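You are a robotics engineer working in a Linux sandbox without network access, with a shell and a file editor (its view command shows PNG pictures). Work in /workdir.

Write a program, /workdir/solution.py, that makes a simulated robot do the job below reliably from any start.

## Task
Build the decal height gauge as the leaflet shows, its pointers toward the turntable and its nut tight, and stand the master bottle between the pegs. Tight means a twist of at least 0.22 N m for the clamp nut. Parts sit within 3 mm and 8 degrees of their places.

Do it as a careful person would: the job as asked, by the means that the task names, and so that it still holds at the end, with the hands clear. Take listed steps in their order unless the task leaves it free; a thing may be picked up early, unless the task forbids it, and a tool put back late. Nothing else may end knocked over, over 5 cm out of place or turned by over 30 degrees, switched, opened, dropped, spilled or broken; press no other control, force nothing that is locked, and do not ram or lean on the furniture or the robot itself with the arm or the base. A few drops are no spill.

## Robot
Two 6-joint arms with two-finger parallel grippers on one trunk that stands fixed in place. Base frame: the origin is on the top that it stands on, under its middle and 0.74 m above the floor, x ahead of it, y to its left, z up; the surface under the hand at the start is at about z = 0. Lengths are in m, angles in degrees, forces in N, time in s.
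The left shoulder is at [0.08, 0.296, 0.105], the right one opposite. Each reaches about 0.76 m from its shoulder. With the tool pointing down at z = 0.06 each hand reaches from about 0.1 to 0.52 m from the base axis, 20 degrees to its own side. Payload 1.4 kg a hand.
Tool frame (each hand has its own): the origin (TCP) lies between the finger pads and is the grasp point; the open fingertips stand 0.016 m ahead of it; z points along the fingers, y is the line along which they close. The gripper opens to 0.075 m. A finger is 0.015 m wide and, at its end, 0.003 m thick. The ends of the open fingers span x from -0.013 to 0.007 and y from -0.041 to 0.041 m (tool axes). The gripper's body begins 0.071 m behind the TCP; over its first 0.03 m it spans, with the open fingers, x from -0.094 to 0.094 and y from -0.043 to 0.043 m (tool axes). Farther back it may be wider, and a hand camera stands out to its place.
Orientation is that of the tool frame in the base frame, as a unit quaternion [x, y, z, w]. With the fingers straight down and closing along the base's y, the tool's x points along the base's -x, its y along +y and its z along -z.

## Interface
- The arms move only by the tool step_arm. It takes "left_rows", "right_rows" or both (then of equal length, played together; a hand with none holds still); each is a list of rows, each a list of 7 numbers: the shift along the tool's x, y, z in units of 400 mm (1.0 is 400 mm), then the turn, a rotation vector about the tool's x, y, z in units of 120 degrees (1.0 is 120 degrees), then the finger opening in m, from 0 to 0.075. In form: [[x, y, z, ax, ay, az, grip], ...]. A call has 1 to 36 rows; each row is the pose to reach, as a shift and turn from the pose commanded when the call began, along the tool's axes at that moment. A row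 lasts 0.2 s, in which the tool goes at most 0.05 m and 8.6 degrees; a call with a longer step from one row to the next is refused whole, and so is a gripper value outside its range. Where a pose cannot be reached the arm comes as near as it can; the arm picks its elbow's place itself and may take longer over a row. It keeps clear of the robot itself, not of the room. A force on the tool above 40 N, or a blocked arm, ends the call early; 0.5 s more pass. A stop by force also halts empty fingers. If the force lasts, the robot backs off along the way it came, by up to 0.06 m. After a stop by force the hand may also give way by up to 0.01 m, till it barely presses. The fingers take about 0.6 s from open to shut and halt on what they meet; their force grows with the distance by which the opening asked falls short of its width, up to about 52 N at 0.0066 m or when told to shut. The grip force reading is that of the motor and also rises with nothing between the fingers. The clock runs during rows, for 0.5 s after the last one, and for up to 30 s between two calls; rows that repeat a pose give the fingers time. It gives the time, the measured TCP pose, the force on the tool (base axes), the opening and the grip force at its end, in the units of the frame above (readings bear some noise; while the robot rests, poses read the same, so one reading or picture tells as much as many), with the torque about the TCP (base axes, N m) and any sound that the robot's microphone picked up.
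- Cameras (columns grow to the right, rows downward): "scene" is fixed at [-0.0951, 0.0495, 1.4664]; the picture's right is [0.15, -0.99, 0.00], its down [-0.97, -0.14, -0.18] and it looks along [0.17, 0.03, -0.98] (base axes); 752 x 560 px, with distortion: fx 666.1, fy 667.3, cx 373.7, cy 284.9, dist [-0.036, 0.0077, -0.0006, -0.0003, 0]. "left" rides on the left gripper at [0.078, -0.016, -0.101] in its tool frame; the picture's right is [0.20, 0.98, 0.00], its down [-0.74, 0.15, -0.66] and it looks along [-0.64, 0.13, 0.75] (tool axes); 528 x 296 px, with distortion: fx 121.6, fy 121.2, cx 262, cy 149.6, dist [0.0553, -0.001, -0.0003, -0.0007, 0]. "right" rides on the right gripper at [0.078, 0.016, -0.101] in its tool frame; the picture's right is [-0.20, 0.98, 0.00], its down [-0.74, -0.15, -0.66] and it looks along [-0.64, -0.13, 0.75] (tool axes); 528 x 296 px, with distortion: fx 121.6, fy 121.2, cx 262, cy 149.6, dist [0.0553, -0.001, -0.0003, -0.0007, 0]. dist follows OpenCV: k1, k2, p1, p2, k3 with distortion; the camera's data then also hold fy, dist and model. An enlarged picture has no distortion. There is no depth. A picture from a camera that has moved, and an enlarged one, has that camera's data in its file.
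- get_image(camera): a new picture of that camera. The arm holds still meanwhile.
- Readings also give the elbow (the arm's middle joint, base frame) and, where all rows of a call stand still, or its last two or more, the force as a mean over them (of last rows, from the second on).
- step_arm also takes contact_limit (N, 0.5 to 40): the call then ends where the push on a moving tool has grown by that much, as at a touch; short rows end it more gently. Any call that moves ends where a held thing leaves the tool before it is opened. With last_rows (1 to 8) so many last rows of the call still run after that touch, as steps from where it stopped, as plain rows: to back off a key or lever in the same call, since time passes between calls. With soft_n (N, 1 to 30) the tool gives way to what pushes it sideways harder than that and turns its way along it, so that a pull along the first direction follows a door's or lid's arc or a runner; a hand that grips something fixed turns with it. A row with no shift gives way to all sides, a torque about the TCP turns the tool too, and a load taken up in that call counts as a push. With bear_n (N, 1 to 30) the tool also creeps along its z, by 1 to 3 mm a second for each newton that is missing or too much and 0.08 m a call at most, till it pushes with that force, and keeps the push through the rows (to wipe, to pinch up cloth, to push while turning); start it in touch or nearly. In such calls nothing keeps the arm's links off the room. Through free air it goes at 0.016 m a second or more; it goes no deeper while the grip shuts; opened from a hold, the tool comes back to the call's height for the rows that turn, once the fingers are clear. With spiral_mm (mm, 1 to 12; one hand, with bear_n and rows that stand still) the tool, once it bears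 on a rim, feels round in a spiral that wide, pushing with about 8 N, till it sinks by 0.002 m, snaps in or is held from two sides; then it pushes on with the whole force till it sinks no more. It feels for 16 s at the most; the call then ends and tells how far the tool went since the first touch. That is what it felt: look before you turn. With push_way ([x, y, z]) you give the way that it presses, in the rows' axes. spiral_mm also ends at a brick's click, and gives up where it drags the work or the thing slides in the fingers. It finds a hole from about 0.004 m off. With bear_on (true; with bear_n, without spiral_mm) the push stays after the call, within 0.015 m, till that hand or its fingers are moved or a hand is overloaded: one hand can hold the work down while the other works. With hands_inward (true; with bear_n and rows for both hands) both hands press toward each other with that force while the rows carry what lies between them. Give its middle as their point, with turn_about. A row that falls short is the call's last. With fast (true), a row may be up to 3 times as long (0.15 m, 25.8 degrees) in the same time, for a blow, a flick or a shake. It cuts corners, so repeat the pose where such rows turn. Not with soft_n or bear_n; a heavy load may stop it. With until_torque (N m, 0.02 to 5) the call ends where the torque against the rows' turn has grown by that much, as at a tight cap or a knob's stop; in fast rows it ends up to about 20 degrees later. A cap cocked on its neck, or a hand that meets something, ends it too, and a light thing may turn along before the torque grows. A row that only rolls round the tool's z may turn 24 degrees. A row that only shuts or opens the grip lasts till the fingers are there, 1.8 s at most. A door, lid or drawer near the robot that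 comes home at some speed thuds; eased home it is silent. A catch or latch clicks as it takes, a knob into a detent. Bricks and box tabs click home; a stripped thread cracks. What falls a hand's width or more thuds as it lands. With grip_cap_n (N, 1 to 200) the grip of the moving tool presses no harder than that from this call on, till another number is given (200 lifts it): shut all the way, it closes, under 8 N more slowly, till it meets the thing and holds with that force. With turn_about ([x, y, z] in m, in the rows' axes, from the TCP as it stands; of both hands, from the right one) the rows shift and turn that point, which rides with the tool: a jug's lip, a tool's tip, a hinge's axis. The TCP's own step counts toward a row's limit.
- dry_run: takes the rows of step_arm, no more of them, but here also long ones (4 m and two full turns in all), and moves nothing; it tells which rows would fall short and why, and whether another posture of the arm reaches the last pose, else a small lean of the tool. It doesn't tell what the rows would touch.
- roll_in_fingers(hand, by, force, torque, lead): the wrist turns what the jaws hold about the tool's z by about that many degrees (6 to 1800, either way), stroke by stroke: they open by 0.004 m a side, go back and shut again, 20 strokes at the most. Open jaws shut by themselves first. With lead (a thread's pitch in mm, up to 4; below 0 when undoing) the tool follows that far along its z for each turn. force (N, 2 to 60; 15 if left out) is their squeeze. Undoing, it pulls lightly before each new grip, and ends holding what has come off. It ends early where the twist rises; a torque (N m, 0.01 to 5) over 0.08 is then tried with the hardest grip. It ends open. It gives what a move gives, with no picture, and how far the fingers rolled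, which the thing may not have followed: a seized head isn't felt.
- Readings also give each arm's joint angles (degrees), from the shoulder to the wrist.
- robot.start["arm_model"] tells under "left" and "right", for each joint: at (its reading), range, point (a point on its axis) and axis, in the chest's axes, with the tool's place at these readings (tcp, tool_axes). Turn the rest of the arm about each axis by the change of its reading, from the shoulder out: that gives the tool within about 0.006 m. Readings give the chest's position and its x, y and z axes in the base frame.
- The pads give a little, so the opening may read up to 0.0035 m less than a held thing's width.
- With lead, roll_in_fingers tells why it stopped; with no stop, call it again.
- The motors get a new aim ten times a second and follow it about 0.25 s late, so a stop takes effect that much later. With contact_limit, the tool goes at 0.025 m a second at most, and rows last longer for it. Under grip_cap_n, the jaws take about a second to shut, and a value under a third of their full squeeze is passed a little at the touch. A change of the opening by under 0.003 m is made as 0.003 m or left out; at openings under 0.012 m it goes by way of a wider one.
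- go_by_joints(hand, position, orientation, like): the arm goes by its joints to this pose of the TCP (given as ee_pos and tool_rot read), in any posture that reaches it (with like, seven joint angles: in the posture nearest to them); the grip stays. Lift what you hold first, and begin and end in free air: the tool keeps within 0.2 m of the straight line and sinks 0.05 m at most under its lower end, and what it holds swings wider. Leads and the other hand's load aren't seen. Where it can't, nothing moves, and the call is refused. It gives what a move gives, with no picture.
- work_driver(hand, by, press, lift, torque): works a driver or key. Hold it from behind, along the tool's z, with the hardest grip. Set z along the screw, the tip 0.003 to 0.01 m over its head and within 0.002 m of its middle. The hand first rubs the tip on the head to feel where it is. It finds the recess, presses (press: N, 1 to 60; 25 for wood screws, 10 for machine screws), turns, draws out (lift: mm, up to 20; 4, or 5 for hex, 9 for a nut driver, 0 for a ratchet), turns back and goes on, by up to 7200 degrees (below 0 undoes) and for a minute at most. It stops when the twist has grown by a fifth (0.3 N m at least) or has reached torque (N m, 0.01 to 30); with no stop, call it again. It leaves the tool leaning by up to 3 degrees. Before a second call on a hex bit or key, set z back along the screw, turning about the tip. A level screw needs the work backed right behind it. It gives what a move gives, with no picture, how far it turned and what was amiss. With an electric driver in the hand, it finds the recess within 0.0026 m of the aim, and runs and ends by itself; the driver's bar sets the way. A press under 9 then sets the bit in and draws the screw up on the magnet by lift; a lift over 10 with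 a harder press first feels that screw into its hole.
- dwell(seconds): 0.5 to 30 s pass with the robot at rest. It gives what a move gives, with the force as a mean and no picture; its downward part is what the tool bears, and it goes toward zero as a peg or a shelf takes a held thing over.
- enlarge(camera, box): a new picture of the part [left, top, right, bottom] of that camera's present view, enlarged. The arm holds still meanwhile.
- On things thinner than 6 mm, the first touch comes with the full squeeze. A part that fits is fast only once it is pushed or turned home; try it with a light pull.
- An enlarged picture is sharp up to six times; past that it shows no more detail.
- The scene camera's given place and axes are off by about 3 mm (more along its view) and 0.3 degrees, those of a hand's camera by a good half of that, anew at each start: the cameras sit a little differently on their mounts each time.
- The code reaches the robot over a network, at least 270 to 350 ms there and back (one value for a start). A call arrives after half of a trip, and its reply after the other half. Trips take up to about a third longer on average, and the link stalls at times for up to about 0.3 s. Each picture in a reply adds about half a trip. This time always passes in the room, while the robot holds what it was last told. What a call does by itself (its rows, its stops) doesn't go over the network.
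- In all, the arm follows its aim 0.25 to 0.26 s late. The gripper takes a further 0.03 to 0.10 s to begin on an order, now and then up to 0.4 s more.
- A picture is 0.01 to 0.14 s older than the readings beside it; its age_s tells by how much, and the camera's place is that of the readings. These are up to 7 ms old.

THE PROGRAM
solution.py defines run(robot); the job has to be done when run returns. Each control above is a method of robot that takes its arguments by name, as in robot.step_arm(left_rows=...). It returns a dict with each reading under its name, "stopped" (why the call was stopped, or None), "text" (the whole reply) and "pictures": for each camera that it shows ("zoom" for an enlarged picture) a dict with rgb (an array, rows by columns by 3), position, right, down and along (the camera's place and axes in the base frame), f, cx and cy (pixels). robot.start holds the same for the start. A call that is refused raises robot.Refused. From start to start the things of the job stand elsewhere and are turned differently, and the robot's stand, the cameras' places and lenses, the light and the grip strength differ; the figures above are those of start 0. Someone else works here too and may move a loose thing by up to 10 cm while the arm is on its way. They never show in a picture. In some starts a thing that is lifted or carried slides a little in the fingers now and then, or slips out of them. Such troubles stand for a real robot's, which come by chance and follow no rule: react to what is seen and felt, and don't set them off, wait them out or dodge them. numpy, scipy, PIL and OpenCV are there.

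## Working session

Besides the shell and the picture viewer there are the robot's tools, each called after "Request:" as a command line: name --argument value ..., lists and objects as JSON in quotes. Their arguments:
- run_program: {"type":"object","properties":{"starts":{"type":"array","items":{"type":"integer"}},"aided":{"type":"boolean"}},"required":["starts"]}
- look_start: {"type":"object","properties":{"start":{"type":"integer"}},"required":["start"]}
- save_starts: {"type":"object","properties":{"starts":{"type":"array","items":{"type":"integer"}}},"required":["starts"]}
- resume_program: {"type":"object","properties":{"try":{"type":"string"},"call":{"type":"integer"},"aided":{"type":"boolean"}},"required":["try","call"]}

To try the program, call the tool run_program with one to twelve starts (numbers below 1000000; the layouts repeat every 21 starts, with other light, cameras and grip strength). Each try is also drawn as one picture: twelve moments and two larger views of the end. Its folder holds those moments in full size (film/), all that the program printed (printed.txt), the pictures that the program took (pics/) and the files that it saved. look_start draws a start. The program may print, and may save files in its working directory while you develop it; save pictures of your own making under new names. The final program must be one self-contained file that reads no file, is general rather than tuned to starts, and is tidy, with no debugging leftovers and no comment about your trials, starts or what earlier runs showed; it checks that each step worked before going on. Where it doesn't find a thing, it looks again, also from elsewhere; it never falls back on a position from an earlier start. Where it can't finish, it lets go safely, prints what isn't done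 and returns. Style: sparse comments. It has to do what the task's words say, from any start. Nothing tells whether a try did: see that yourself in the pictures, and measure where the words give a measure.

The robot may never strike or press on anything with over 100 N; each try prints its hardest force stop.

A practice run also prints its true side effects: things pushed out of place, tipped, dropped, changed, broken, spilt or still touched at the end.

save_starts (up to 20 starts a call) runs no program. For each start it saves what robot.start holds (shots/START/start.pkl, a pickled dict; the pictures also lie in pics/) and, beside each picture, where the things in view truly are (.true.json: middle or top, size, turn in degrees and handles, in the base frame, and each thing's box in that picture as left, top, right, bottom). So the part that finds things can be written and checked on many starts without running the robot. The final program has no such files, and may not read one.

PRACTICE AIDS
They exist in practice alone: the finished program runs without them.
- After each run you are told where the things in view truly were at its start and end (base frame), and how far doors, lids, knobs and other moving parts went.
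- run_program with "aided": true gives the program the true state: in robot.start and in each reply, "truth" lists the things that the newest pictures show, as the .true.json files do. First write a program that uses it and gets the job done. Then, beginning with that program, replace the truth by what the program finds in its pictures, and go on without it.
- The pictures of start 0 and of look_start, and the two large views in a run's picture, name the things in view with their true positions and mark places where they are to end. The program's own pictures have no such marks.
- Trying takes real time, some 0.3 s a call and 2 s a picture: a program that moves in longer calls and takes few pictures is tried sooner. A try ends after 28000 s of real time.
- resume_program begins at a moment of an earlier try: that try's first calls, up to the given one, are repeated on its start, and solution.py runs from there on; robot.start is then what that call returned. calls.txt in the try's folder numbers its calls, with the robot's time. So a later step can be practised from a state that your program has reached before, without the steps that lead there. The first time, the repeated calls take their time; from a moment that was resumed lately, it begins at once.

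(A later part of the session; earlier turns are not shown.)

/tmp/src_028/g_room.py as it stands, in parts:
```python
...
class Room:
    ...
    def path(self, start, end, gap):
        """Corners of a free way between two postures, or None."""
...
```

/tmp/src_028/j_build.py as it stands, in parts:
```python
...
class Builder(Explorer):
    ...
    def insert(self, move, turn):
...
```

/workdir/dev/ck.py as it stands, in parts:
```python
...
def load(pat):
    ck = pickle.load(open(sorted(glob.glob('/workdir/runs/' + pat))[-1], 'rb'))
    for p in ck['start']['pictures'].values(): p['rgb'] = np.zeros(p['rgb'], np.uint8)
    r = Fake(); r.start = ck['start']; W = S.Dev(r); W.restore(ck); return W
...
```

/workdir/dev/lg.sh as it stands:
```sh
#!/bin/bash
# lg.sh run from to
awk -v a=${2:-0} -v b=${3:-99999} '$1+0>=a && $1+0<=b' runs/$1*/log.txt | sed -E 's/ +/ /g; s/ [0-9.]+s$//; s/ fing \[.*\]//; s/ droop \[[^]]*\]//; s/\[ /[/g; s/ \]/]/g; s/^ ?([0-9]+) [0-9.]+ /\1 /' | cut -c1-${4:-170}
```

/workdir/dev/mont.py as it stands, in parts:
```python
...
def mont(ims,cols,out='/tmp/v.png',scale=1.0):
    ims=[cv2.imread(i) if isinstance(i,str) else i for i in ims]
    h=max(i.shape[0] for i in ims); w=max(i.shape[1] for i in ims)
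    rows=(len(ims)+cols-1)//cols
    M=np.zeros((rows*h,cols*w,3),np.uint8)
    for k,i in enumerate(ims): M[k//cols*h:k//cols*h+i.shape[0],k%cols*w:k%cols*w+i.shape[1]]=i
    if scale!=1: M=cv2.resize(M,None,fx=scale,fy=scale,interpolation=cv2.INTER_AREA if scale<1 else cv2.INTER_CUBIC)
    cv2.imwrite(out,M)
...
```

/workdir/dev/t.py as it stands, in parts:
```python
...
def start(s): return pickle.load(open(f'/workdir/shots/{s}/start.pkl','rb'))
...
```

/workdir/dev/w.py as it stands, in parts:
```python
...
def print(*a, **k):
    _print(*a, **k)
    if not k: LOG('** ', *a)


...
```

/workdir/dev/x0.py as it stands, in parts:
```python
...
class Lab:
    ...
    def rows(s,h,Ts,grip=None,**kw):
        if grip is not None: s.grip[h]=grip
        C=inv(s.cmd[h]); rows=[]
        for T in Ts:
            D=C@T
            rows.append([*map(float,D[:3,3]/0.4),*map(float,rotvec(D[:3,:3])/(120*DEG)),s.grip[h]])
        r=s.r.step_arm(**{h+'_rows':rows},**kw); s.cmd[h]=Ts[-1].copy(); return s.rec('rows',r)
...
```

```bash
cd /workdir; dev/lg.sh 028_start123 200 600 200 | grep -v "out of reach" | head -150
```

```text
201 travel right [6.3 4.2 -43.3 37.6 27.1 -84.3]
210 see scene z2.6
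219 see left z2.7 plate 0.40/1.0; orange pointer 0.35/0.8
228 see right z2.7
234 travel right [-31.3 4.1 -31.8 76.9 -31.4 90.8]
243 see scene z2.6
252 see left z2.7 plate 0.34/1.0; orange pointer 0.37/0.8
261 see right z2.7
267 travel right [44.5 0.1 -12.2 41.1 18. 101.9]
276 see scene z2.6
285 see left z2.7 plate 0.32/1.0; orange pointer 0.32/0.8
294 see right z2.7 plate 0.18/0.7; holder 0.36/0.9; orange pointer 0.36/1.0; bottle 0.28/0.9
300 travel right [-7.7 -4.8 -24.3 61. 1.9 89.9]
309 see scene z2.6
318 see left z2.7 plate 0.32/1.0; orange pointer 0.30/0.8
327 see right z2.7 yellow pointer 0.06/1.0
327 found orange spacer [365. -495.1 -0.] up 1.0
333 travel right [-16.1 4.9 -29.2 64.4 2.8 70.6]
342 see scene z2.6
351 see left z2.7 plate 0.34/1.0; orange pointer 0.32/0.8
360 see right z2.7 yellow pointer 0.08/1.0
366 travel right [73.3 -4.8 -23.3 72.7 5.2 82.8]
375 see scene z2.6
384 see left z2.7 plate 0.34/1.0; orange pointer 0.33/0.8
393 see right z2.7 plate 0.20/1.0; yellow pointer 0.13/1.0; orange pointer 0.29/1.0; purple spacer 0.09/1.0
399 travel right [-1.4 7.7 -39.8 72.5 33.1 -87.4]
408 see scene z2.6
417 see left z2.7 plate 0.32/1.0; orange pointer 0.34/0.8
426 see right z2.7 plate 0.52/0.2; nut 0.34/0.6
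426 found leaflet [466.6 -67.3 0.1] up 1.0
426 found column [443.1 -129.1 -0.] up 1.0
426 == bush
427 see scene z2.6
428 see scene z2.5
429 see scene z2.5
429 planned in
430 travel right [-0. 25.8 -10.2 46.6 0.3 5.]
430 pick bush left grip 0 tilt 12 slant 0 cost 3.7 short 0 
431 ** the left arm was stopped on its way
432 see scene z2.6
433 see scene z2.5
434 see scene z2.5
434 planned in
434 pick bush left grip 0 tilt 0 slant 0 cost 4.7 short 0 
435 ** the left arm was stopped on its way
436 see scene z2.6
437 see scene z2.5
438 see scene z2.5
438 planned in
438 pick bush left grip 0 tilt 24 slant 0 cost 5.1 short 0 
439 ** the left arm was stopped on its way
440 see scene z2.6
441 see scene z2.5
442 see scene z2.5
442 planned in
442 pick bush left grip 0 tilt 24 slant 0 cost 5.5 short 0 
443 ** the left arm was stopped on its way
444 see scene z2.6
445 see scene z2.5
446 see scene z2.5
446 planned in
446 pick bush left grip 0 tilt 45 slant 0 cost 5.7 short 0 
447 ** the left arm was stopped on its way
448 see scene z2.6
449 see scene z2.5
450 see scene z2.5
450 planned in
450 pick bush left grip 0 tilt 12 slant 0 cost 7.1 short 0 
451 ** the left arm was stopped on its way
452 see scene z2.6
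453 see scene z2.5
454 see scene z2.5
454 planned in
454 pick bush left grip 0 tilt 0 slant 0 cost 7.7 short 0 
455 ** the left arm was stopped on its way
456 see scene z2.6
457 see scene z2.5
458 see scene z2.5
458 planned in
458 pick bush left grip 0 tilt 45 slant 0 cost 8.4 short 0 
459 ** the left arm was stopped on its way
460 see scene z2.6
461 see scene z2.5
462 see scene z2.5
462 planned in
462 pick bush left grip 0 tilt 32 slant 0 cost 8.5 short 0 
463 ** the left arm was stopped on its way
464 see scene z2.6
465 see scene z2.5
466 see scene z2.5
466 planned in
468 travel left [-8. -26. -2.9 84.3 2.1 -3.2]
468 pick bush right grip 0 tilt 51 slant 0 cost 8.5 short 0 
471 travel right [108.1 -47.9 67.4 14.9 -9.5 18.6]
472 see right z1.6 plate 0.39/0.2; bush 0.70/1.0 e=[9.8 0.1 -0.1]t0
473 see right z4.5 plate 0.02/0.0; bush 0.75/1.0 e=[9.6 -0.1 -0.2]t0
474 glide err [-11.7 0.6 18.3] 3.3 pay 0.0 F [3.2, -3.6, 22.0]
475 glide err [-10.6 0.8 45.2] 3.2 pay 0.0 F [3.3, -6.0, 30.9]
476 see right z5.8 bush 0.77/1.0 e=[9.5 -0.2 -0.2]t0
477 glide err [-10.4 0.5 46.8] 2.9 pay 0.0 F [4.8, -4.1, 28.3]
478 glide err [-10.5 0.6 47.1] 2.1 pay 0.0 F [3.7, -6.0, 29.3]
479 glide err [-8.3 0.3 45.4] 1.7 pay 0.0 F [4.5, -6.9, 29.4]
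480 glide err [-6.6 0.5 45.5] 1.4 pay 0.0 F [5.1, -6.5, 28.8]
480 ** the hand met something beside the bush
482 see scene z2.6
483 see scene z2.5
484 see scene z2.5
484 planned in
490 travel right [-2.1 -3.1 -24.8 26.5 1.1 6.6]
490 pick bush left grip 0 tilt 12 slant 0 cost 9.0 short 0 
492 travel left [-81. 33.9 -9.2 73.7 -7.8 -68.6]
493 see left z2.0 plate 0.48/0.1; bush 0.83/1.0 e=[7.6 0.9 -0.1]t0
494 see left z5.4 bush 0.71/1.0 e=[7.8 0.8 -0.1]t0
495 glide err [0.1 -0.2 2.1] 0.3 pay 0.0 F [0.3, -2.1, 1.7]
496 glide err [0.3 0.2 -0.1] 0.1 pay 0.0 F [-0.9, 2.7, -0.7]
497 see left z6.0 bush 0.76/1.0 e=[7.8 0.6 -0.1]t0
498 glide err [0.2 -0.4 -0.4] 0.1 pay 0.0 F [-0.3, -0.4, -0.5]
499 held gap 18.6 off [0.4 -0. -0.3] [0. 0.1 -0.]
500 glide err [0.3 0.2 -0.] 0.1 pay 0.2 F [0.1, 0.3, -0.3]
502 travel left [-85.4 31.3 -11.7 72.5 12.1 87.6]
503 see left z1.8 plate 0.15/0.7; bush 0.79/0.9 e=[7.7 -1.9 2.8]t3
504 glide err [-0.6 -0.2 1.] 0.2 pay 0.2 F [-0.3, -2.5, -0.9]
505 see left z6.0 plate 0.14/0.1; bush 0.82/0.9 e=[9.4 -1.9 3.1]t2
510 sink to 16.0: from [0.9 -0. 27.2] [-0. -0.5 0.] got [2.2 8.1 17.] [1.7 -0.5 -0.1] True F [-0.1, -1.6, -0.5]
511 sink to -1.0: from [2.2 8.1 17.] [1.7 -0.5 -0.1] got [1.9 11.3 3.] [2.4 -0.3 -0.4] True F [0.4, -3.9, 1.2]
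513 see left z4.9 plate 0.43/0.0; bush 0.14/0.7 e=[10. 12. 0.]t0
515 see left z6.0 plate 0.41/0.1; bush 0.07/0.8 e=[10. 12. 0.]t0
516 see left z3.3 plate 0.12/0.3
516 ** the bush is not at its seat
517 see scene z3.9
518 see left z1.5 plate 0.21/0.8; purple spacer 0.38/1.0
518 found bush [168. -121.2 12.] up 1.0
519 see scene z2.8
520 see scene z2.5
521 see scene z2.5
521 planned in
522 travel left [-21.3 -28.4 13.7 81. 2.2 -4.9]
522 pick bush right grip 0 tilt 0 slant 0 cost 0.2 short 0 
523 travel right [67.3 -3.1 31.2 56.3 0.7 -2.1]
524 see right z1.9 plate 0.24/0.8; bush 0.76/1.0 e=[6.5 -3.1 -0.3]t0
525 see right z5.4 plate 0.13/0.1; bush 0.81/1.0 e=[6.5 -2.7 -0.2]t0
526 glide err [1.1 -0.1 0.2] 0.6 pay 0.0 F [0.0, 1.2, -0.6]
527 glide err [0.7 1.1 0.9] 0.3 pay 0.0 F [-0.2, -0.5, -0.8]
528 see right z6.0 plate 0.15/0.0; bush 0.79/1.0 e=[6.3 -2.6 -0.2]t0
529 glide err [0.6 -0.4 -0.3] 0.3 pay 0.0 F [-0.6, 0.6, -0.9]
530 held gap 19.0 off [-0.1 0. -0.3] [0. -0.1 -0.]
531 glide err [-0.8 -0.8 -0.1] 0.1 pay 0.2 F [-1.8, -1.3, -1.0]
532 travel right [67.5 -1.7 26.7 59.9 0.3 10.1]
533 see right z1.8 plate 0.24/0.9; bush 0.76/0.9 e=[5.3 -3.2 -0.1]t0
534 glide err [-1. 0.3 -0.7] 0.3 pay 0.2 F [0.1, -0.4, -0.7]
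```

```bash
cd /workdir; cat dev/mont.py | head -20; python dev/mont.py 2 0.45 runs/028_start123/ov/0009.jpg runs/028_start123/ov/0210.jpg runs/028_start123/ov/0137.jpg runs/028_start123/ov/0427.jpg; cat runs/028_start123/pics/000_scene.json; for k in 1 2 3 4 5 9; do cat runs/028_start123/pics/00${k}_zoom.json | tr -d ' \n'; echo; done
```

```text
import sys,cv2,numpy as np
def mont(ims,cols,out='/tmp/v.png',scale=1.0):
    ims=[cv2.imread(i) if isinstance(i,str) else i for i in ims]
    h=max(i.shape[0] for i in ims); w=max(i.shape[1] for i in ims)
    rows=(len(ims)+cols-1)//cols
    M=np.zeros((rows*h,cols*w,3),np.uint8)
    for k,i in enumerate(ims): M[k//cols*h:k//cols*h+i.shape[0],k%cols*w:k%cols*w+i.shape[1]]=i
    if scale!=1: M=cv2.resize(M,None,fx=scale,fy=scale,interpolation=cv2.INTER_AREA if scale<1 else cv2.INTER_CUBIC)
    cv2.imwrite(out,M)
if __name__=='__main__':
    mont(sys.argv[3:],int(sys.argv[1]),scale=float(sys.argv[2]))
{"position": [-0.1057, -0.0069, 0.6182], "right": [-0.1253, -0.9921, 0.0], "down": [-0.9305, 0.1176, -0.3469], "along": [0.3441, -0.0435, -0.9379], "f": 322.3, "cx": 373.7, "cy": 284.9, "fy": 322.9, "dist": [-0.036, 0.0077, -0.0006, -0.0003, 0], "model": "radial", "age_s": 0.046}{"position":[-0.1057,-0.0069,0.6182],"right":[-0.1253,-0.9921,0.0],"down":[-0.9305,0.1176,-0.3469],"along":[0.3441,-0.0435,-0.9379],"f":796.4,"cx":961.4,"cy":731.8,"age_s":0.023}
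{"position":[-0.1057,-0.0069,0.6182],"right":[-0.1253,-0.9921,0.0],"down":[-0.9305,0.1176,-0.3469],"along":[0.3441,-0.0435,-0.9379],"f":810.5,"cx":369.5,"cy":735.3,"age_s":0.041}
{"position":[-0.1057,-0.0069,0.6182],"right":[-0.1253,-0.9921,0.0],"down":[-0.9305,0.1176,-0.3469],"along":[0.3441,-0.0435,-0.9379],"f":793.5,"cx":-220.5,"cy":730.8,"age_s":0.048}
{"position":[-0.1057,-0.0069,0.6182],"right":[-0.1253,-0.9921,0.0],"down":[-0.9305,0.1176,-0.3469],"along":[0.3441,-0.0435,-0.9379],"f":799.3,"cx":962.0,"cy":291.9,"age_s":0.056}
{"position":[-0.1057,-0.0069,0.6182],"right":[-0.1253,-0.9921,0.0],"down":[-0.9305,0.1176,-0.3469],"along":[0.3441,-0.0435,-0.9379],"f":829.2,"cx":369.7,"cy":292.8,"age_s":0.03}
{"position":[-0.1057,-0.0069,0.6182],"right":[-0.1253,-0.9921,0.0],"down":[-0.9305,0.1176,-0.3469],"along":[0.3441,-0.0435,-0.9379],"f":791.1,"cx":-219.9,"cy":-146.2,"age_s":0.023}
```

View /tmp/v.png

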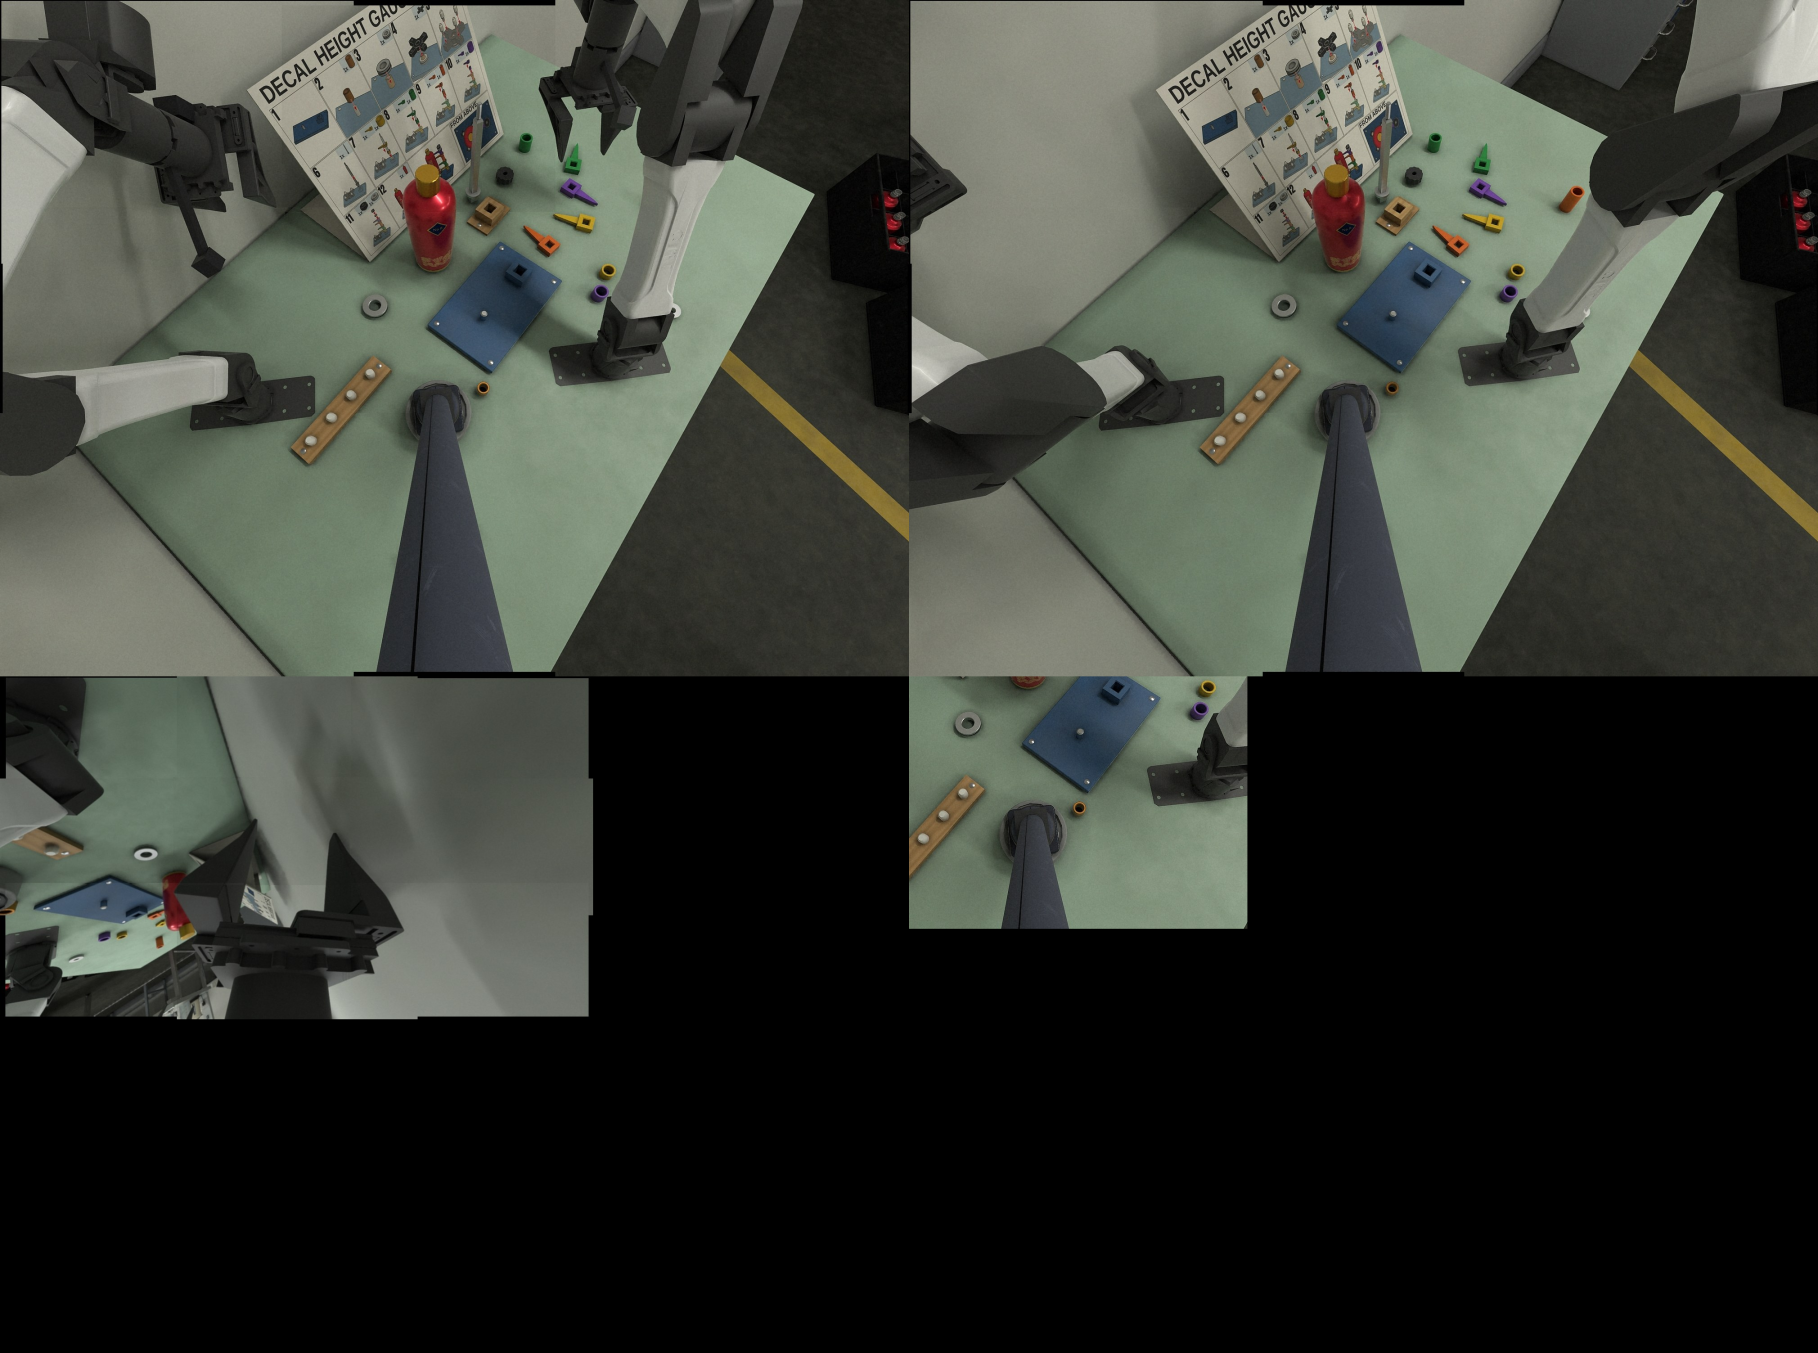

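```bash
cd /workdir; cat dev/mv.py; cd dev; python mv.py 028_start123 126 143 2>&1 | cut -c1-250 | head -40; python mv.py 028_start123 460 470 2>&1 | cut -c1-250 | head; cd ..; for d in shots/*/; do python - <<E
import json,glob
j=json.load(open(glob.glob('$d/pics/*scene.json')[0])); print('$d', j['position'], j['f'])
E
done; for r in runs/028*; do echo $r $(grep -B3 -m1 "found plate" $r/log.txt | grep see | tail -1 | cut -c1-40); done
```

```text
import sys,pickle,glob,numpy as np
np.set_printoptions(precision=1,suppress=True,linewidth=200)
def items(f):
    with open(f,'rb') as h:
        while True:
            try: yield pickle.load(h)
            except EOFError: return
if __name__=='__main__':
    for m in items(glob.glob('/workdir/runs/'+sys.argv[1])[0]+'/moves.pkl'):
        if int(sys.argv[2])<=m['n']<=int(sys.argv[3]):
            print(m['n'],m['hand'][0],len(m['aims']),'aim',np.degrees(m['aims'][-1]),'q-aim',np.degrees(m['q']-m['aims'][-1]),m['ok'],m['F'],round(m['pay'],1))
128 l 29 aim [ 35.  -22.2 -10.2  80.    0.  100. ] q-aim [ -1.6  -4.8   4.3  10.4  -6.2 -13.1] False [-0.6, 1.1, 2.8] 0.0
138 l 26 aim [-71.4   2.5 -27.5  59.3 -14.   99.2] q-aim [104.8 -29.5  21.7  31.1   8.1 -12.6] False [-1.1, -0.5, 1.7] 0.0
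139 l 30 aim [-69.7  -9.6 -13.5  70.2 -14.6 -68.7] q-aim [103.1 -17.4   7.7  20.2   8.7 155.3] False [-2.3, -0.9, 1.7] 0.0
140 l 37 aim [-66.2   5.8 -23.8  37.7 -17.3 -80.8] q-aim [ 99.5 -32.8  17.9  52.7  11.4 167.4] False [-1.4, 0.0, 2.0] 0.0
141 l 25 aim [-85.5  -3.4 -14.3  48.9 -17.9 -34.9] q-aim [118.9 -23.6   8.5  41.4  12.1 121.5] False [-1.7, -0.4, 3.3] 0.0
463 l 39 aim [-72.3  26.1  10.9  57.7 -29.4 -90.5] q-aim [105.5 -52.9 -16.3  31.9  23.9 176.7] False [-0.8, -0.8, 0.5] 0.0
467 l 16 aim [ -8.3 -26.4  -2.2  83.5   2.8  -4. ] q-aim [ 2.2  0.9 -0.7  0.8 -2.   2. ] True [0.0, 1.8, 0.4] 0.0
470 r 37 aim [108.3 -47.8  70.5  11.9 -12.7  17.3] q-aim [-0.7 -0.  -3.1  3.   3.6  1.2] True [-1.5, -4.6, 21.1] 0.0
shots/0/ [-0.0951, 0.0495, 1.4664] 666.1
shots/1/ [-0.2825, 0.1921, 1.3998] 722.7
shots/10/ [-0.0991, 0.4635, 1.4063] 722.7
shots/11/ [-0.5473, -0.8594, 0.3668] 600.4
shots/12/ [0.0044, 0.1406, 1.1286] 543.1
shots/13/ [-0.0944, 0.0514, 1.4516] 722.7
shots/14/ [0.0065, 0.3801, 1.2054] 605.8
shots/16/ [-0.0901, -0.2835, 1.4526] 722.7
shots/18/ [-0.2195, -0.4592, 1.405] 722.7
shots/19/ [-0.2092, -0.7424, 0.7113] 631.8
shots/2/ [0.2397, 0.5544, 1.4647] 722.7
shots/20/ [0.1562, 0.2851, 1.1229] 560.2
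shots/21/ [0.0288, 0.1489, 1.1357] 607.6
shots/22/ [-0.3881, -1.3765, 0.4777] 722.7
shots/3/ [0.2238, 0.3441, 1.1009] 603.5
shots/31/ [0.0473, 0.4167, 1.4561] 722.7
shots/36/ [0.0253, 0.2632, 1.1134] 554.8
shots/38/ [0.0621, 0.1428, 1.181] 611.5
shots/4/ [0.1405, 0.4574, 1.4843] 722.7
shots/5/ [0.3125, -0.2545, 1.0823] 530.3
shots/6/ [0.0254, 0.5084, 1.4741] 722.7
shots/7/ [0.0514, -0.1978, 1.111] 569.0
shots/8/ [-0.1876, -0.4054, 0.9665] 680.1
shots/9/ [-0.0281, 0.103, 1.1275] 549.9
runs/028_start106 9 0.0 see scene z2.6 0.0s
runs/028_start108 18 0.0 see left z2.7 0.0s
runs/028_start109 50 35.0 see left z2.7 0.0s
runs/028_start111 50 29.7 see left z2.7 0.0s
runs/028_start112 9 0.0 see scene z2.6 0.0s
runs/028_start114 9 0.0 see scene z2.6 0.0s
runs/028_start116 9 0.0 see scene z2.6 0.0s
runs/028_start117 9 0.0 see scene z2.6 0.0s
runs/028_start118 9 0.0 see scene z2.6 0.0s
runs/028_start123 137 107.2 see left z2.7 0.0s
runs/028_start126 9 0.0 see scene z2.6 0.0s
```

Request:
save_starts --starts '[1000,1001,1002,1003,1004,1005,1006,1007,1008,1009,1010,1011,1012,1013,1014,1015,1016,1017,1018,1019]'

```text
shots/1000: start.pkl, pics/000_scene.true.json, pics/000_right.true.json, pics/000_left.true.json
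shots/1001: start.pkl, pics/000_scene.true.json, pics/000_right.true.json, pics/000_left.true.json
start 1002: the simulator could not run this start; take another
shots/1003: start.pkl, pics/000_scene.true.json, pics/000_right.true.json, pics/000_left.true.json
shots/1004: start.pkl, pics/000_scene.true.json, pics/000_right.true.json, pics/000_left.true.json
shots/1005: start.pkl, pics/000_scene.true.json, pics/000_right.true.json, pics/000_left.true.json
shots/1006: start.pkl, pics/000_scene.true.json, pics/000_right.true.json, pics/000_left.true.json
shots/1007: start.pkl, pics/000_scene.true.json, pics/000_right.true.json, pics/000_left.true.json
shots/1008: start.pkl, pics/000_scene.true.json, pics/000_right.true.json, pics/000_left.true.json
shots/1009: start.pkl, pics/000_scene.true.json, pics/000_right.true.json, pics/000_left.true.json
shots/1010: start.pkl, pics/000_scene.true.json, pics/000_right.true.json, pics/000_left.true.json
shots/1011: start.pkl, pics/000_scene.true.json, pics/000_right.true.json, pics/000_left.true.json
shots/1012: start.pkl, pics/000_scene.true.json, pics/000_right.true.json, pics/000_left.true.json
shots/1013: start.pkl, pics/000_scene.true.json, pics/000_right.true.json, pics/000_left.true.json
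shots/1014: start.pkl, pics/000_scene.true.json, pics/000_right.true.json, pics/000_left.true.json
shots/1015: start.pkl, pics/000_scene.true.json, pics/000_right.true.json, pics/000_left.true.json
start 1016: the simulator could not run this start; take another
shots/1017: start.pkl, pics/000_scene.true.json, pics/000_right.true.json, pics/000_left.true.json
shots/1018: start.pkl, pics/000_scene.true.json, pics/000_right.true.json, pics/000_left.true.json
shots/1019: start.pkl, pics/000_scene.true.json, pics/000_right.true.json, pics/000_left.true.json
```

Request:
save_starts --starts '[1020,1021,1022,1023,1024,1025,1026,1027,1028,1029,1030,1031,1032,1033,1034,1035,1036,1037,1038,1039]'

```text
shots/1020: start.pkl, pics/000_scene.true.json, pics/000_right.true.json, pics/000_left.true.json
shots/1021: start.pkl, pics/000_scene.true.json, pics/000_right.true.json, pics/000_left.true.json
shots/1022: start.pkl, pics/000_scene.true.json, pics/000_right.true.json, pics/000_left.true.json
shots/1023: start.pkl, pics/000_scene.true.json, pics/000_right.true.json, pics/000_left.true.json
shots/1024: start.pkl, pics/000_scene.true.json, pics/000_right.true.json, pics/000_left.true.json
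start 1025: the simulator could not run this start; take another
shots/1026: start.pkl, pics/000_scene.true.json, pics/000_right.true.json, pics/000_left.true.json
shots/1027: start.pkl, pics/000_scene.true.json, pics/000_right.true.json, pics/000_left.true.json
shots/1028: start.pkl, pics/000_scene.true.json, pics/000_right.true.json, pics/000_left.true.json
shots/1029: start.pkl, pics/000_scene.true.json, pics/000_right.true.json, pics/000_left.true.json
shots/1030: start.pkl, pics/000_scene.true.json, pics/000_right.true.json, pics/000_left.true.json
shots/1031: start.pkl, pics/000_scene.true.json, pics/000_right.true.json, pics/000_left.true.json
start 1032: the simulator could not run this start; take another
shots/1033: start.pkl, pics/000_scene.true.json, pics/000_right.true.json, pics/000_left.true.json
shots/1034: start.pkl, pics/000_scene.true.json, pics/000_right.true.json, pics/000_left.true.json
shots/1035: start.pkl, pics/000_scene.true.json, pics/000_right.true.json, pics/000_left.true.json
shots/1036: start.pkl, pics/000_scene.true.json, pics/000_right.true.json, pics/000_left.true.json
shots/1037: start.pkl, pics/000_scene.true.json, pics/000_right.true.json, pics/000_left.true.json
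shots/1038: start.pkl, pics/000_scene.true.json, pics/000_right.true.json, pics/000_left.true.json
shots/1039: start.pkl, pics/000_scene.true.json, pics/000_right.true.json, pics/000_left.true.json
```

Request:
save_starts --starts '[1040,1041,1042,1043,1044,1045,1046,1047,1048,1049,1050,1051,1052,1053,1054,1055,1056,1057,1058,1059]'

```text
shots/1040: start.pkl, pics/000_scene.true.json, pics/000_right.true.json, pics/000_left.true.json
shots/1041: start.pkl, pics/000_scene.true.json, pics/000_right.true.json, pics/000_left.true.json
shots/1042: start.pkl, pics/000_scene.true.json, pics/000_right.true.json, pics/000_left.true.json
shots/1043: start.pkl, pics/000_scene.true.json, pics/000_right.true.json, pics/000_left.true.json
shots/1044: start.pkl, pics/000_scene.true.json, pics/000_right.true.json, pics/000_left.true.json
shots/1045: start.pkl, pics/000_scene.true.json, pics/000_right.true.json, pics/000_left.true.json
shots/1046: start.pkl, pics/000_scene.true.json, pics/000_right.true.json, pics/000_left.true.json
shots/1047: start.pkl, pics/000_scene.true.json, pics/000_right.true.json, pics/000_left.true.json
shots/1048: start.pkl, pics/000_scene.true.json, pics/000_right.true.json, pics/000_left.true.json
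shots/1049: start.pkl, pics/000_scene.true.json, pics/000_right.true.json, pics/000_left.true.json
shots/1050: start.pkl, pics/000_scene.true.json, pics/000_right.true.json, pics/000_left.true.json
shots/1051: start.pkl, pics/000_scene.true.json, pics/000_right.true.json, pics/000_left.true.json
shots/1052: start.pkl, pics/000_scene.true.json, pics/000_right.true.json, pics/000_left.true.json
start 1053: the simulator could not run this start; take another
shots/1054: start.pkl, pics/000_scene.true.json, pics/000_right.true.json, pics/000_left.true.json
shots/1055: start.pkl, pics/000_scene.true.json, pics/000_right.true.json, pics/000_left.true.json
shots/1056: start.pkl, pics/000_scene.true.json, pics/000_right.true.json, pics/000_left.true.json
shots/1057: start.pkl, pics/000_scene.true.json, pics/000_right.true.json, pics/000_left.true.json
shots/1058: start.pkl, pics/000_scene.true.json, pics/000_right.true.json, pics/000_left.true.json
shots/1059: start.pkl, pics/000_scene.true.json, pics/000_right.true.json, pics/000_left.true.json
```

```bash
cd /workdir; python - <<'E'
import json,glob,pickle,sys
sys.path.insert(0,'dev'); from mont import mont
import cv2
ims=[];rows=[]
for s in range(1000,1060):
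    f=glob.glob(f'shots/{s}/pics/*scene.json')
    if not f: continue
    j=json.load(open(f[0])); st=pickle.load(open(f'shots/{s}/start.pkl','rb'))
    rows.append((j['position'][2],s,s%21,j['position'],j['f'],st['left_ee_pos'],st['right_ee_pos']))
for r in sorted(rows):
    print(*r[1:])
    if r[0]<1.0:
        im=cv2.imread(f'shots/{r[1]}/pics/000_scene.png'); cv2.putText(im,str(r[1]),(10,40),0,1.3,(0,255,255),3); ims.append(im)
mont(ims,5,scale=0.5)
E
```

```text
1047 18 [0.7227, -0.9183, 0.3477] 605.9 [0.3023, 0.2423, 0.1796] [0.3975, -0.2944, 0.1309]
1040 11 [-0.1752, -1.1003, 0.3775] 609.5 [0.3978, 0.2941, 0.1173] [0.3981, -0.2946, 0.1243]
1039 10 [-0.5498, -0.1033, 0.4068] 578.4 [0.3973, 0.2938, 0.1174] [0.3096, -0.2945, 0.293]
1010 2 [-0.5016, -0.0808, 0.6558] 707.3 [0.3979, 0.294, 0.1112] [0.3104, -0.2944, 0.1823]
1049 20 [-0.4568, -0.056, 0.6643] 585.0 [0.3972, 0.2937, 0.1248] [0.3102, -0.2943, 0.1821]
1048 19 [-0.3964, -0.9331, 0.9426] 722.7 [0.3988, 0.2947, 0.1275] [0.3993, -0.2956, 0.1264]
1034 5 [0.018, -0.2364, 1.0198] 501.5 [0.3888, 0.222, 0.1293] [0.3979, -0.294, 0.1233]
1013 5 [0.1258, -0.3098, 1.0407] 543.0 [0.3874, 0.2185, 0.1305] [0.3981, -0.2936, 0.1242]
1044 15 [-0.1024, 0.18, 1.0721] 632.9 [0.186, 0.6254, 0.1276] [0.3979, -0.2947, 0.1222]
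1021 13 [-0.0372, -0.0663, 1.0746] 605.8 [0.1998, 0.62, 0.1279] [0.3984, -0.2949, 0.122]
1018 10 [0.3053, 0.5697, 1.0886] 592.3 [0.3972, 0.2937, 0.1176] [0.3095, -0.2944, 0.2931]
1055 5 [0.3513, -0.2009, 1.0921] 542.8 [0.3881, 0.2206, 0.1295] [0.3982, -0.2938, 0.1232]
1011 3 [0.223, 0.3068, 1.1064] 589.5 [0.3056, 0.2942, 0.1153] [0.3103, -0.295, 0.1819]
1036 7 [0.0721, -0.2485, 1.1091] 531.8 [0.3978, 0.2943, 0.1165] [0.3981, -0.2947, 0.1221]
1028 20 [0.1733, 0.39, 1.1117] 594.6 [0.3974, 0.2937, 0.1248] [0.3101, -0.2943, 0.1819]
1015 7 [0.0544, -0.1728, 1.1126] 582.5 [0.398, 0.2944, 0.1162] [0.3982, -0.2947, 0.122]
1004 17 [-0.1047, -0.0301, 1.118] 602.8 [0.1576, 0.5394, 0.1431] [0.3976, -0.2954, 0.1226]
1023 15 [0.0512, 0.1406, 1.1218] 608.3 [0.1859, 0.6254, 0.1275] [0.3982, -0.2948, 0.1223]
1059 9 [-0.0472, 0.2309, 1.1219] 618.0 [0.3061, 0.2949, 0.1159] [0.3973, -0.295, 0.1223]
1030 1 [0.0132, 0.2829, 1.1279] 548.4 [0.3973, 0.2946, 0.1145] [0.3978, -0.2946, 0.1218]
1042 13 [0.0297, 0.2309, 1.1292] 626.9 [0.1998, 0.62, 0.1266] [0.3986, -0.2948, 0.1221]
1045 16 [0.0472, -0.1413, 1.1294] 575.5 [0.3977, 0.2951, 0.113] [0.3988, -0.2951, 0.1223]
1035 6 [0.3554, 0.5758, 1.1341] 552.9 [0.3979, 0.2942, 0.1226] [0.3097, -0.2962, 0.1303]
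1008 0 [0.0538, 0.1468, 1.1389] 582.7 [0.3883, 0.2198, 0.1324] [0.3984, -0.2949, 0.1218]
1046 17 [-0.021, 0.0502, 1.1569] 588.0 [0.1583, 0.5408, 0.143] [0.3979, -0.2954, 0.1222]
1038 9 [0.0812, 0.1815, 1.1592] 591.6 [0.3061, 0.2949, 0.1158] [0.3973, -0.2952, 0.1221]
1014 6 [0.2089, 0.3824, 1.1747] 556.3 [0.3982, 0.2941, 0.1231] [0.3097, -0.296, 0.1307]
1043 14 [0.0008, 0.4114, 1.1982] 599.5 [0.1599, 0.5431, 0.1279] [0.3979, -0.2948, 0.1221]
1001 14 [0.0055, 0.3889, 1.2036] 602.8 [0.1602, 0.543, 0.1278] [0.3981, -0.295, 0.122]
1058 8 [-0.0557, 0.2275, 1.2133] 659.0 [0.3991, 0.3025, 0.1251] [0.3982, -0.294, 0.119]
1022 14 [0.0022, 0.2943, 1.2167] 634.6 [0.16, 0.5431, 0.1279] [0.3978, -0.295, 0.1223]
1017 9 [-0.2852, -0.3773, 1.2727] 722.7 [0.3061, 0.2947, 0.1161] [0.397, -0.2951, 0.1223]
1006 19 [-0.2438, 0.0284, 1.3656] 722.7 [0.3989, 0.2949, 0.1277] [0.3993, -0.2953, 0.1262]
1057 7 [-0.2641, -0.3493, 1.3723] 722.7 [0.398, 0.2945, 0.1164] [0.3983, -0.2947, 0.1218]
1024 16 [-0.2209, -0.4369, 1.3894] 700.0 [0.3975, 0.2951, 0.113] [0.3983, -0.2953, 0.122]
1000 13 [-0.1911, -0.1045, 1.3934] 722.7 [0.2021, 0.6184, 0.1256] [0.3985, -0.2947, 0.122]
1003 16 [-0.2733, -0.2107, 1.402] 722.7 [0.3977, 0.2951, 0.1132] [0.3987, -0.2952, 0.1223]
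1050 0 [-0.2903, -0.0, 1.4073] 652.5 [0.3885, 0.2197, 0.1322] [0.3979, -0.295, 0.1219]
1005 18 [-0.169, -0.4788, 1.4148] 722.7 [0.3023, 0.2423, 0.1794] [0.3979, -0.2944, 0.1308]
1007 20 [-0.0433, 0.45, 1.4149] 722.7 [0.3972, 0.2937, 0.1248] [0.3102, -0.2942, 0.1819]
1027 19 [-0.0945, -0.2834, 1.4157] 722.7 [0.3989, 0.2948, 0.1276] [0.3992, -0.2954, 0.1265]
1029 0 [-0.2178, -0.0449, 1.4252] 637.1 [0.3884, 0.2197, 0.1323] [0.3982, -0.295, 0.1217]
1019 11 [-0.1274, -0.5906, 1.4324] 615.9 [0.398, 0.2941, 0.1173] [0.3979, -0.2947, 0.1242]
1054 4 [-0.0502, 0.4603, 1.4382] 722.7 [0.3987, 0.2952, 0.1445] [0.3107, -0.2952, 0.1825]
1012 4 [0.1643, 0.6515, 1.439] 721.9 [0.3985, 0.295, 0.1444] [0.3107, -0.2953, 0.1823]
1009 1 [-0.1734, 0.1453, 1.4405] 722.7 [0.3975, 0.2946, 0.1143] [0.3979, -0.2944, 0.1217]
1026 18 [-0.0127, -0.5, 1.4417] 722.7 [0.3022, 0.2424, 0.1795] [0.3976, -0.2946, 0.1307]
1031 2 [0.2692, 0.5935, 1.4539] 722.7 [0.3978, 0.2938, 0.1112] [0.3104, -0.2942, 0.1822]
1041 12 [-0.1139, 0.2135, 1.4545] 722.7 [0.3977, 0.2949, 0.1147] [0.3976, -0.2944, 0.122]
1051 1 [-0.0934, 0.0805, 1.46] 721.9 [0.3978, 0.2947, 0.1146] [0.3976, -0.2945, 0.1218]
1052 2 [0.2398, 0.551, 1.4658] 722.7 [0.3974, 0.2939, 0.111] [0.3104, -0.2944, 0.1823]
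1056 6 [0.0148, 0.519, 1.469] 722.7 [0.3978, 0.2943, 0.1214] [0.309, -0.2962, 0.1291]
1033 4 [0.0952, 0.4762, 1.4727] 722.7 [0.3987, 0.295, 0.1444] [0.3106, -0.2954, 0.1824]
1020 12 [-0.1169, -0.2658, 1.4906] 708.3 [0.3973, 0.2947, 0.1146] [0.3974, -0.2942, 0.1219]
1037 8 [-0.2216, 0.2183, 1.5388] 722.7 [0.3992, 0.299, 0.1255] [0.398, -0.2939, 0.1189]
```

View /tmp/v.png

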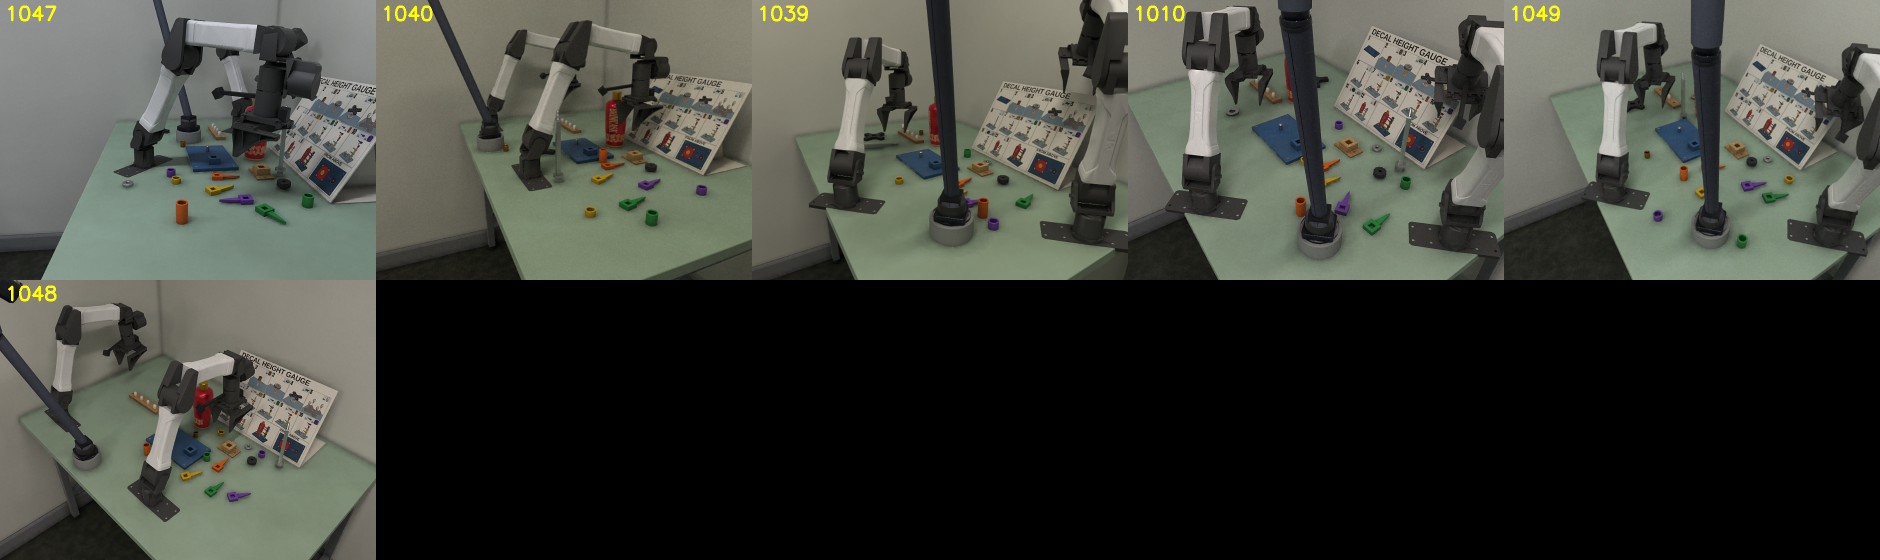

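```bash
cd /workdir; grep -h -E "\*\*|!!" runs/028_start1{06,08,09,11,12,14,16,17,18,26}/log.txt | grep -v -E "DONE|nut tightened|torque" | cut -c1-200 | head -40; for r in 108 114; do n=$(grep -m1 "washer" runs/028_start$r/printed.txt); k=$(grep -m1 -E "\*\*.*washer" runs/028_start$r/log.txt | awk '{print $1}'); echo "== $r $k"; dev/lg.sh 028_start$r $((k-12)) $((k+22)) 200; done
```

```text
 317  602.5   !! step_arm None ['heard: thud']
 329  695.2   !! step_arm None ['heard: thud']
 551 1266.1   !! step_arm stopped in row 6 (left hand): the held thing left the tool; the commanded pose is now the measured one []
 551 1266.1 **  the washer did not come up
 327  657.9   !! step_arm None ['heard: thud']
 401  808.0   !! step_arm None ['heard: thud']
 287  594.0   !! step_arm None ['heard: thud']
 276  579.5   !! step_arm None ['heard: thud']
 463 1086.1 **  the hand met something beside the washer
 301  622.1   !! step_arm None ['heard: thud']
 289  589.7   !! step_arm None ['heard: thud']
 276  550.2   !! step_arm None ['heard: thud']
== 108 551
539 see left z3.2 plate 0.93/0.1; purple pointer 0.78/0.9 e=[-2.8 -0.9 0.2]y-0.1t0
539 == washer
540 see scene z2.9 plate 0.90/0.1
541 see scene z2.4 plate 0.84/0.6
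541 planned in
541 pick washer left grip 0 tilt 28 slant 0 cost 0.5 short 0 
542 travel left [-68.3 40.7 -21. 39.9 3.2 -9.]
543 see left z1.8 washer 0.53/1.0 e=[-3.5 -1.5 0.]t0
544 see left z5.0 washer 0.71/1.0 e=[-3.5 -1.5 0.]t0
545 glide err [-0.1 0.7 -0.3] 0.2 pay 0.0 F [1.0, -1.2, 1.2]
546 glide err [0.9 0.6 1.3] 0.1 pay 0.0 F [-0.9, 3.2, -0.5]
547 see left z6.0 washer 0.77/1.0 e=[-3.5 -1.5 0.]t0
548 glide err [0.1 1.6 -0.6] 0.2 pay 0.0 F [0.0, 1.1, -0.3]
549 glide err [0.4 -0.3 0.5] 0.2 pay 0.0 F [0.0, 1.4, -0.3]
550 held gap 28.1 off [0.8 0. 0.3] [-0. 0.1 0.]
551 !! step_arm stopped in row 6 (left hand): the held thing left the tool; the commanded pose is now the measured one []
551 glide err [-0.1 -1.6 -1.6] 0.2 pay 0.2 F [0.7, 0.2, -0.5]
551 ** the washer did not come up
554 see scene z3.9
554 found washer [266.2 -184.6 0.] up 1.0
555 see scene z2.9 plate 0.85/0.1
556 see scene z2.4 plate 0.80/0.6
556 planned in
556 pick washer left grip 0 tilt 35 slant 0 cost 1.3 short 0 
558 travel left [-63.4 39.5 -18. 37.3 -22. 34.1]
559 see left z1.7 washer 0.52/1.0 e=[-3.8 -1.5 0.1]t0
560 see left z4.7 washer 0.73/1.0 e=[-3.8 -1.4 0.1]t0
561 glide err [-0.2 0.1 -0.2] 0.2 pay 0.0 F [-2.3, 1.7, -0.4]
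562 glide err [-0.2 1.1 -4.2] 0.4 pay 0.0 F [-1.0, 0.2, -1.3]
563 see left z6.0 washer 0.83/1.0 e=[-3.7 -1.3 0.2]t0
564 glide err [0.1 0.7 -1.5] 0.2 pay 0.0 F [0.0, 0.5, -0.7]
565 glide err [0.3 -0.4 3.2] 0.3 pay 0.0 F [-0.1, 0.0, 0.0]
566 glide err [-0.2 0.9 -0.7] 0.1 pay 0.0 F [1.0, -0.5, -0.4]
567 held gap 28.9 off [-1. -0. -0.1] [-0. -0.1 -0.]
568 glide err [0.4 0.2 -0.9] 0.2 pay 0.2 F [-0.9, 0.1, -0.1]
569 travel left [-36.7 -8.1 -5.8 66.8 2.2 -4.7]
570 see left z1.6 plate 0.85/0.2; column 0.53/0.2 e=[-2.9 -0.6 0.3]y-1.2t0; washer 0.77/0.9
571 glide err [-0.6 -0.5 -1.7] 0.4 pay 0.2 F [-1.6, 1.1, -1.5]
572 see left z5.7 column 0.67/0.1 e=[-2.9 -0.6 0.3]y-1.2t0; washer 0.86/0.9 e=[-3.3 -0.7 0.8]t0
573 sink to 18.0: from [-1. 0.3 26.5] [0.1 -0. -0.3] got [-0.2 0.8 17.4] [0.2 -0. -0.2] True F [0.6, -0.5, -0.2]
== 114 463
451 see scene z2.7 plate 0.58/0.3
452 see scene z2.6 plate 0.67/0.2
452 planned in
453 travel right [-0.3 -1.3 -6.3 45.7 -1.9 -0.2]
453 pick washer left grip 0 tilt 28 slant 0 cost 3.5 short 0 
454 travel left [-112.6 -41.8 60. 49.6 20.5 -51.2]
455 see left z1.8 plate 0.84/0.3; washer 0.68/1.0
456 see left z4.9 washer 0.78/1.0
457 glide err [0.1 0.1 0.9] 0.2 pay 0.0 F [0.4, 0.7, -0.8]
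458 glide err [0.4 -6.3 3.7] 1.9 pay 0.0 F [0.1, 0.1, 0.2]
459 see left z5.9 washer 0.84/1.0
460 glide err [-0.3 -8.2 5.] 2.1 pay 0.0 F [-0.9, -1.8, 2.1]
461 glide err [0.1 -8. 4.5] 2.2 pay 0.0 F [0.5, -0.6, 0.3]
462 glide err [-0.8 -8. 4.4] 2.0 pay 0.0 F [2.0, -0.9, 0.9]
463 glide err [-0.9 -8.1 4.3] 1.9 pay 0.0 F [1.5, -0.3, -0.5]
463 ** the hand met something beside the washer
465 see scene z2.7 plate 0.53/0.3
466 see scene z2.6 plate 0.85/0.5
466 planned in
466 pick washer left grip 0 tilt 32 slant 0 cost 4.1 short 0 
467 travel left [-129.1 7.6 38.4 66.4 16.9 30.2]
468 see left z1.9 washer 0.81/1.0
469 see left z5.4 washer 0.83/1.0
470 glide err [0.1 -0.4 0.2] 0.2 pay 0.0 F [0.2, 1.2, -1.0]
471 see left z6.0 washer 0.78/1.0
472 glide err [-0. 0.5 0.9] 0.3 pay 0.0 F [-1.1, -0.2, -0.6]
473 held gap 28.7 off [-0.9 0. 0.5] [0. -0.3 0.]
474 glide err [-1. -0.8 -0.6] 0.4 pay 0.2 F [0.7, 0.5, 0.4]
475 travel left [-59.2 -16.4 8.7 82.9 29.2 108.8]
476 see left z1.8 plate 0.90/0.7; washer 0.91/0.9
477 glide err [-0.3 -1.2 -1.4] 0.6 pay 0.3 F [-0.9, 1.2, -1.6]
478 see left z5.9 plate 0.83/0.2; column 0.82/0.2 e=[-3.5 1.7 0.2]y-1.0t0; washer 0.91/0.9
479 glide err [0.3 -0.2 -0.8] 0.3 pay 0.4 F [-0.8, -0.1, -1.7]
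480 see left z5.9 plate 0.83/0.2; column 0.77/0.3 e=[-3.5 1.7 0.2]y-1.0t0; washer 0.92/0.9
481 sink to 18.0: from [0.1 -0.5 27.2] [0. 0.2 -0.1] got [-0.1 0.2 17.5] [0. 0.1 -0.1] True F [-1.5, -0.4, -0.8]
482 sink to -1.0: from [-0.1 0.2 17.5] [0. 0.1 -0.1] got [-0.6 0.2 -0.5] [0. -0. -0.1] True F [-0.7, 0.3, -0.4]
484 see left z4.6 plate 0.87/0.3; washer 0.78/0.9
```

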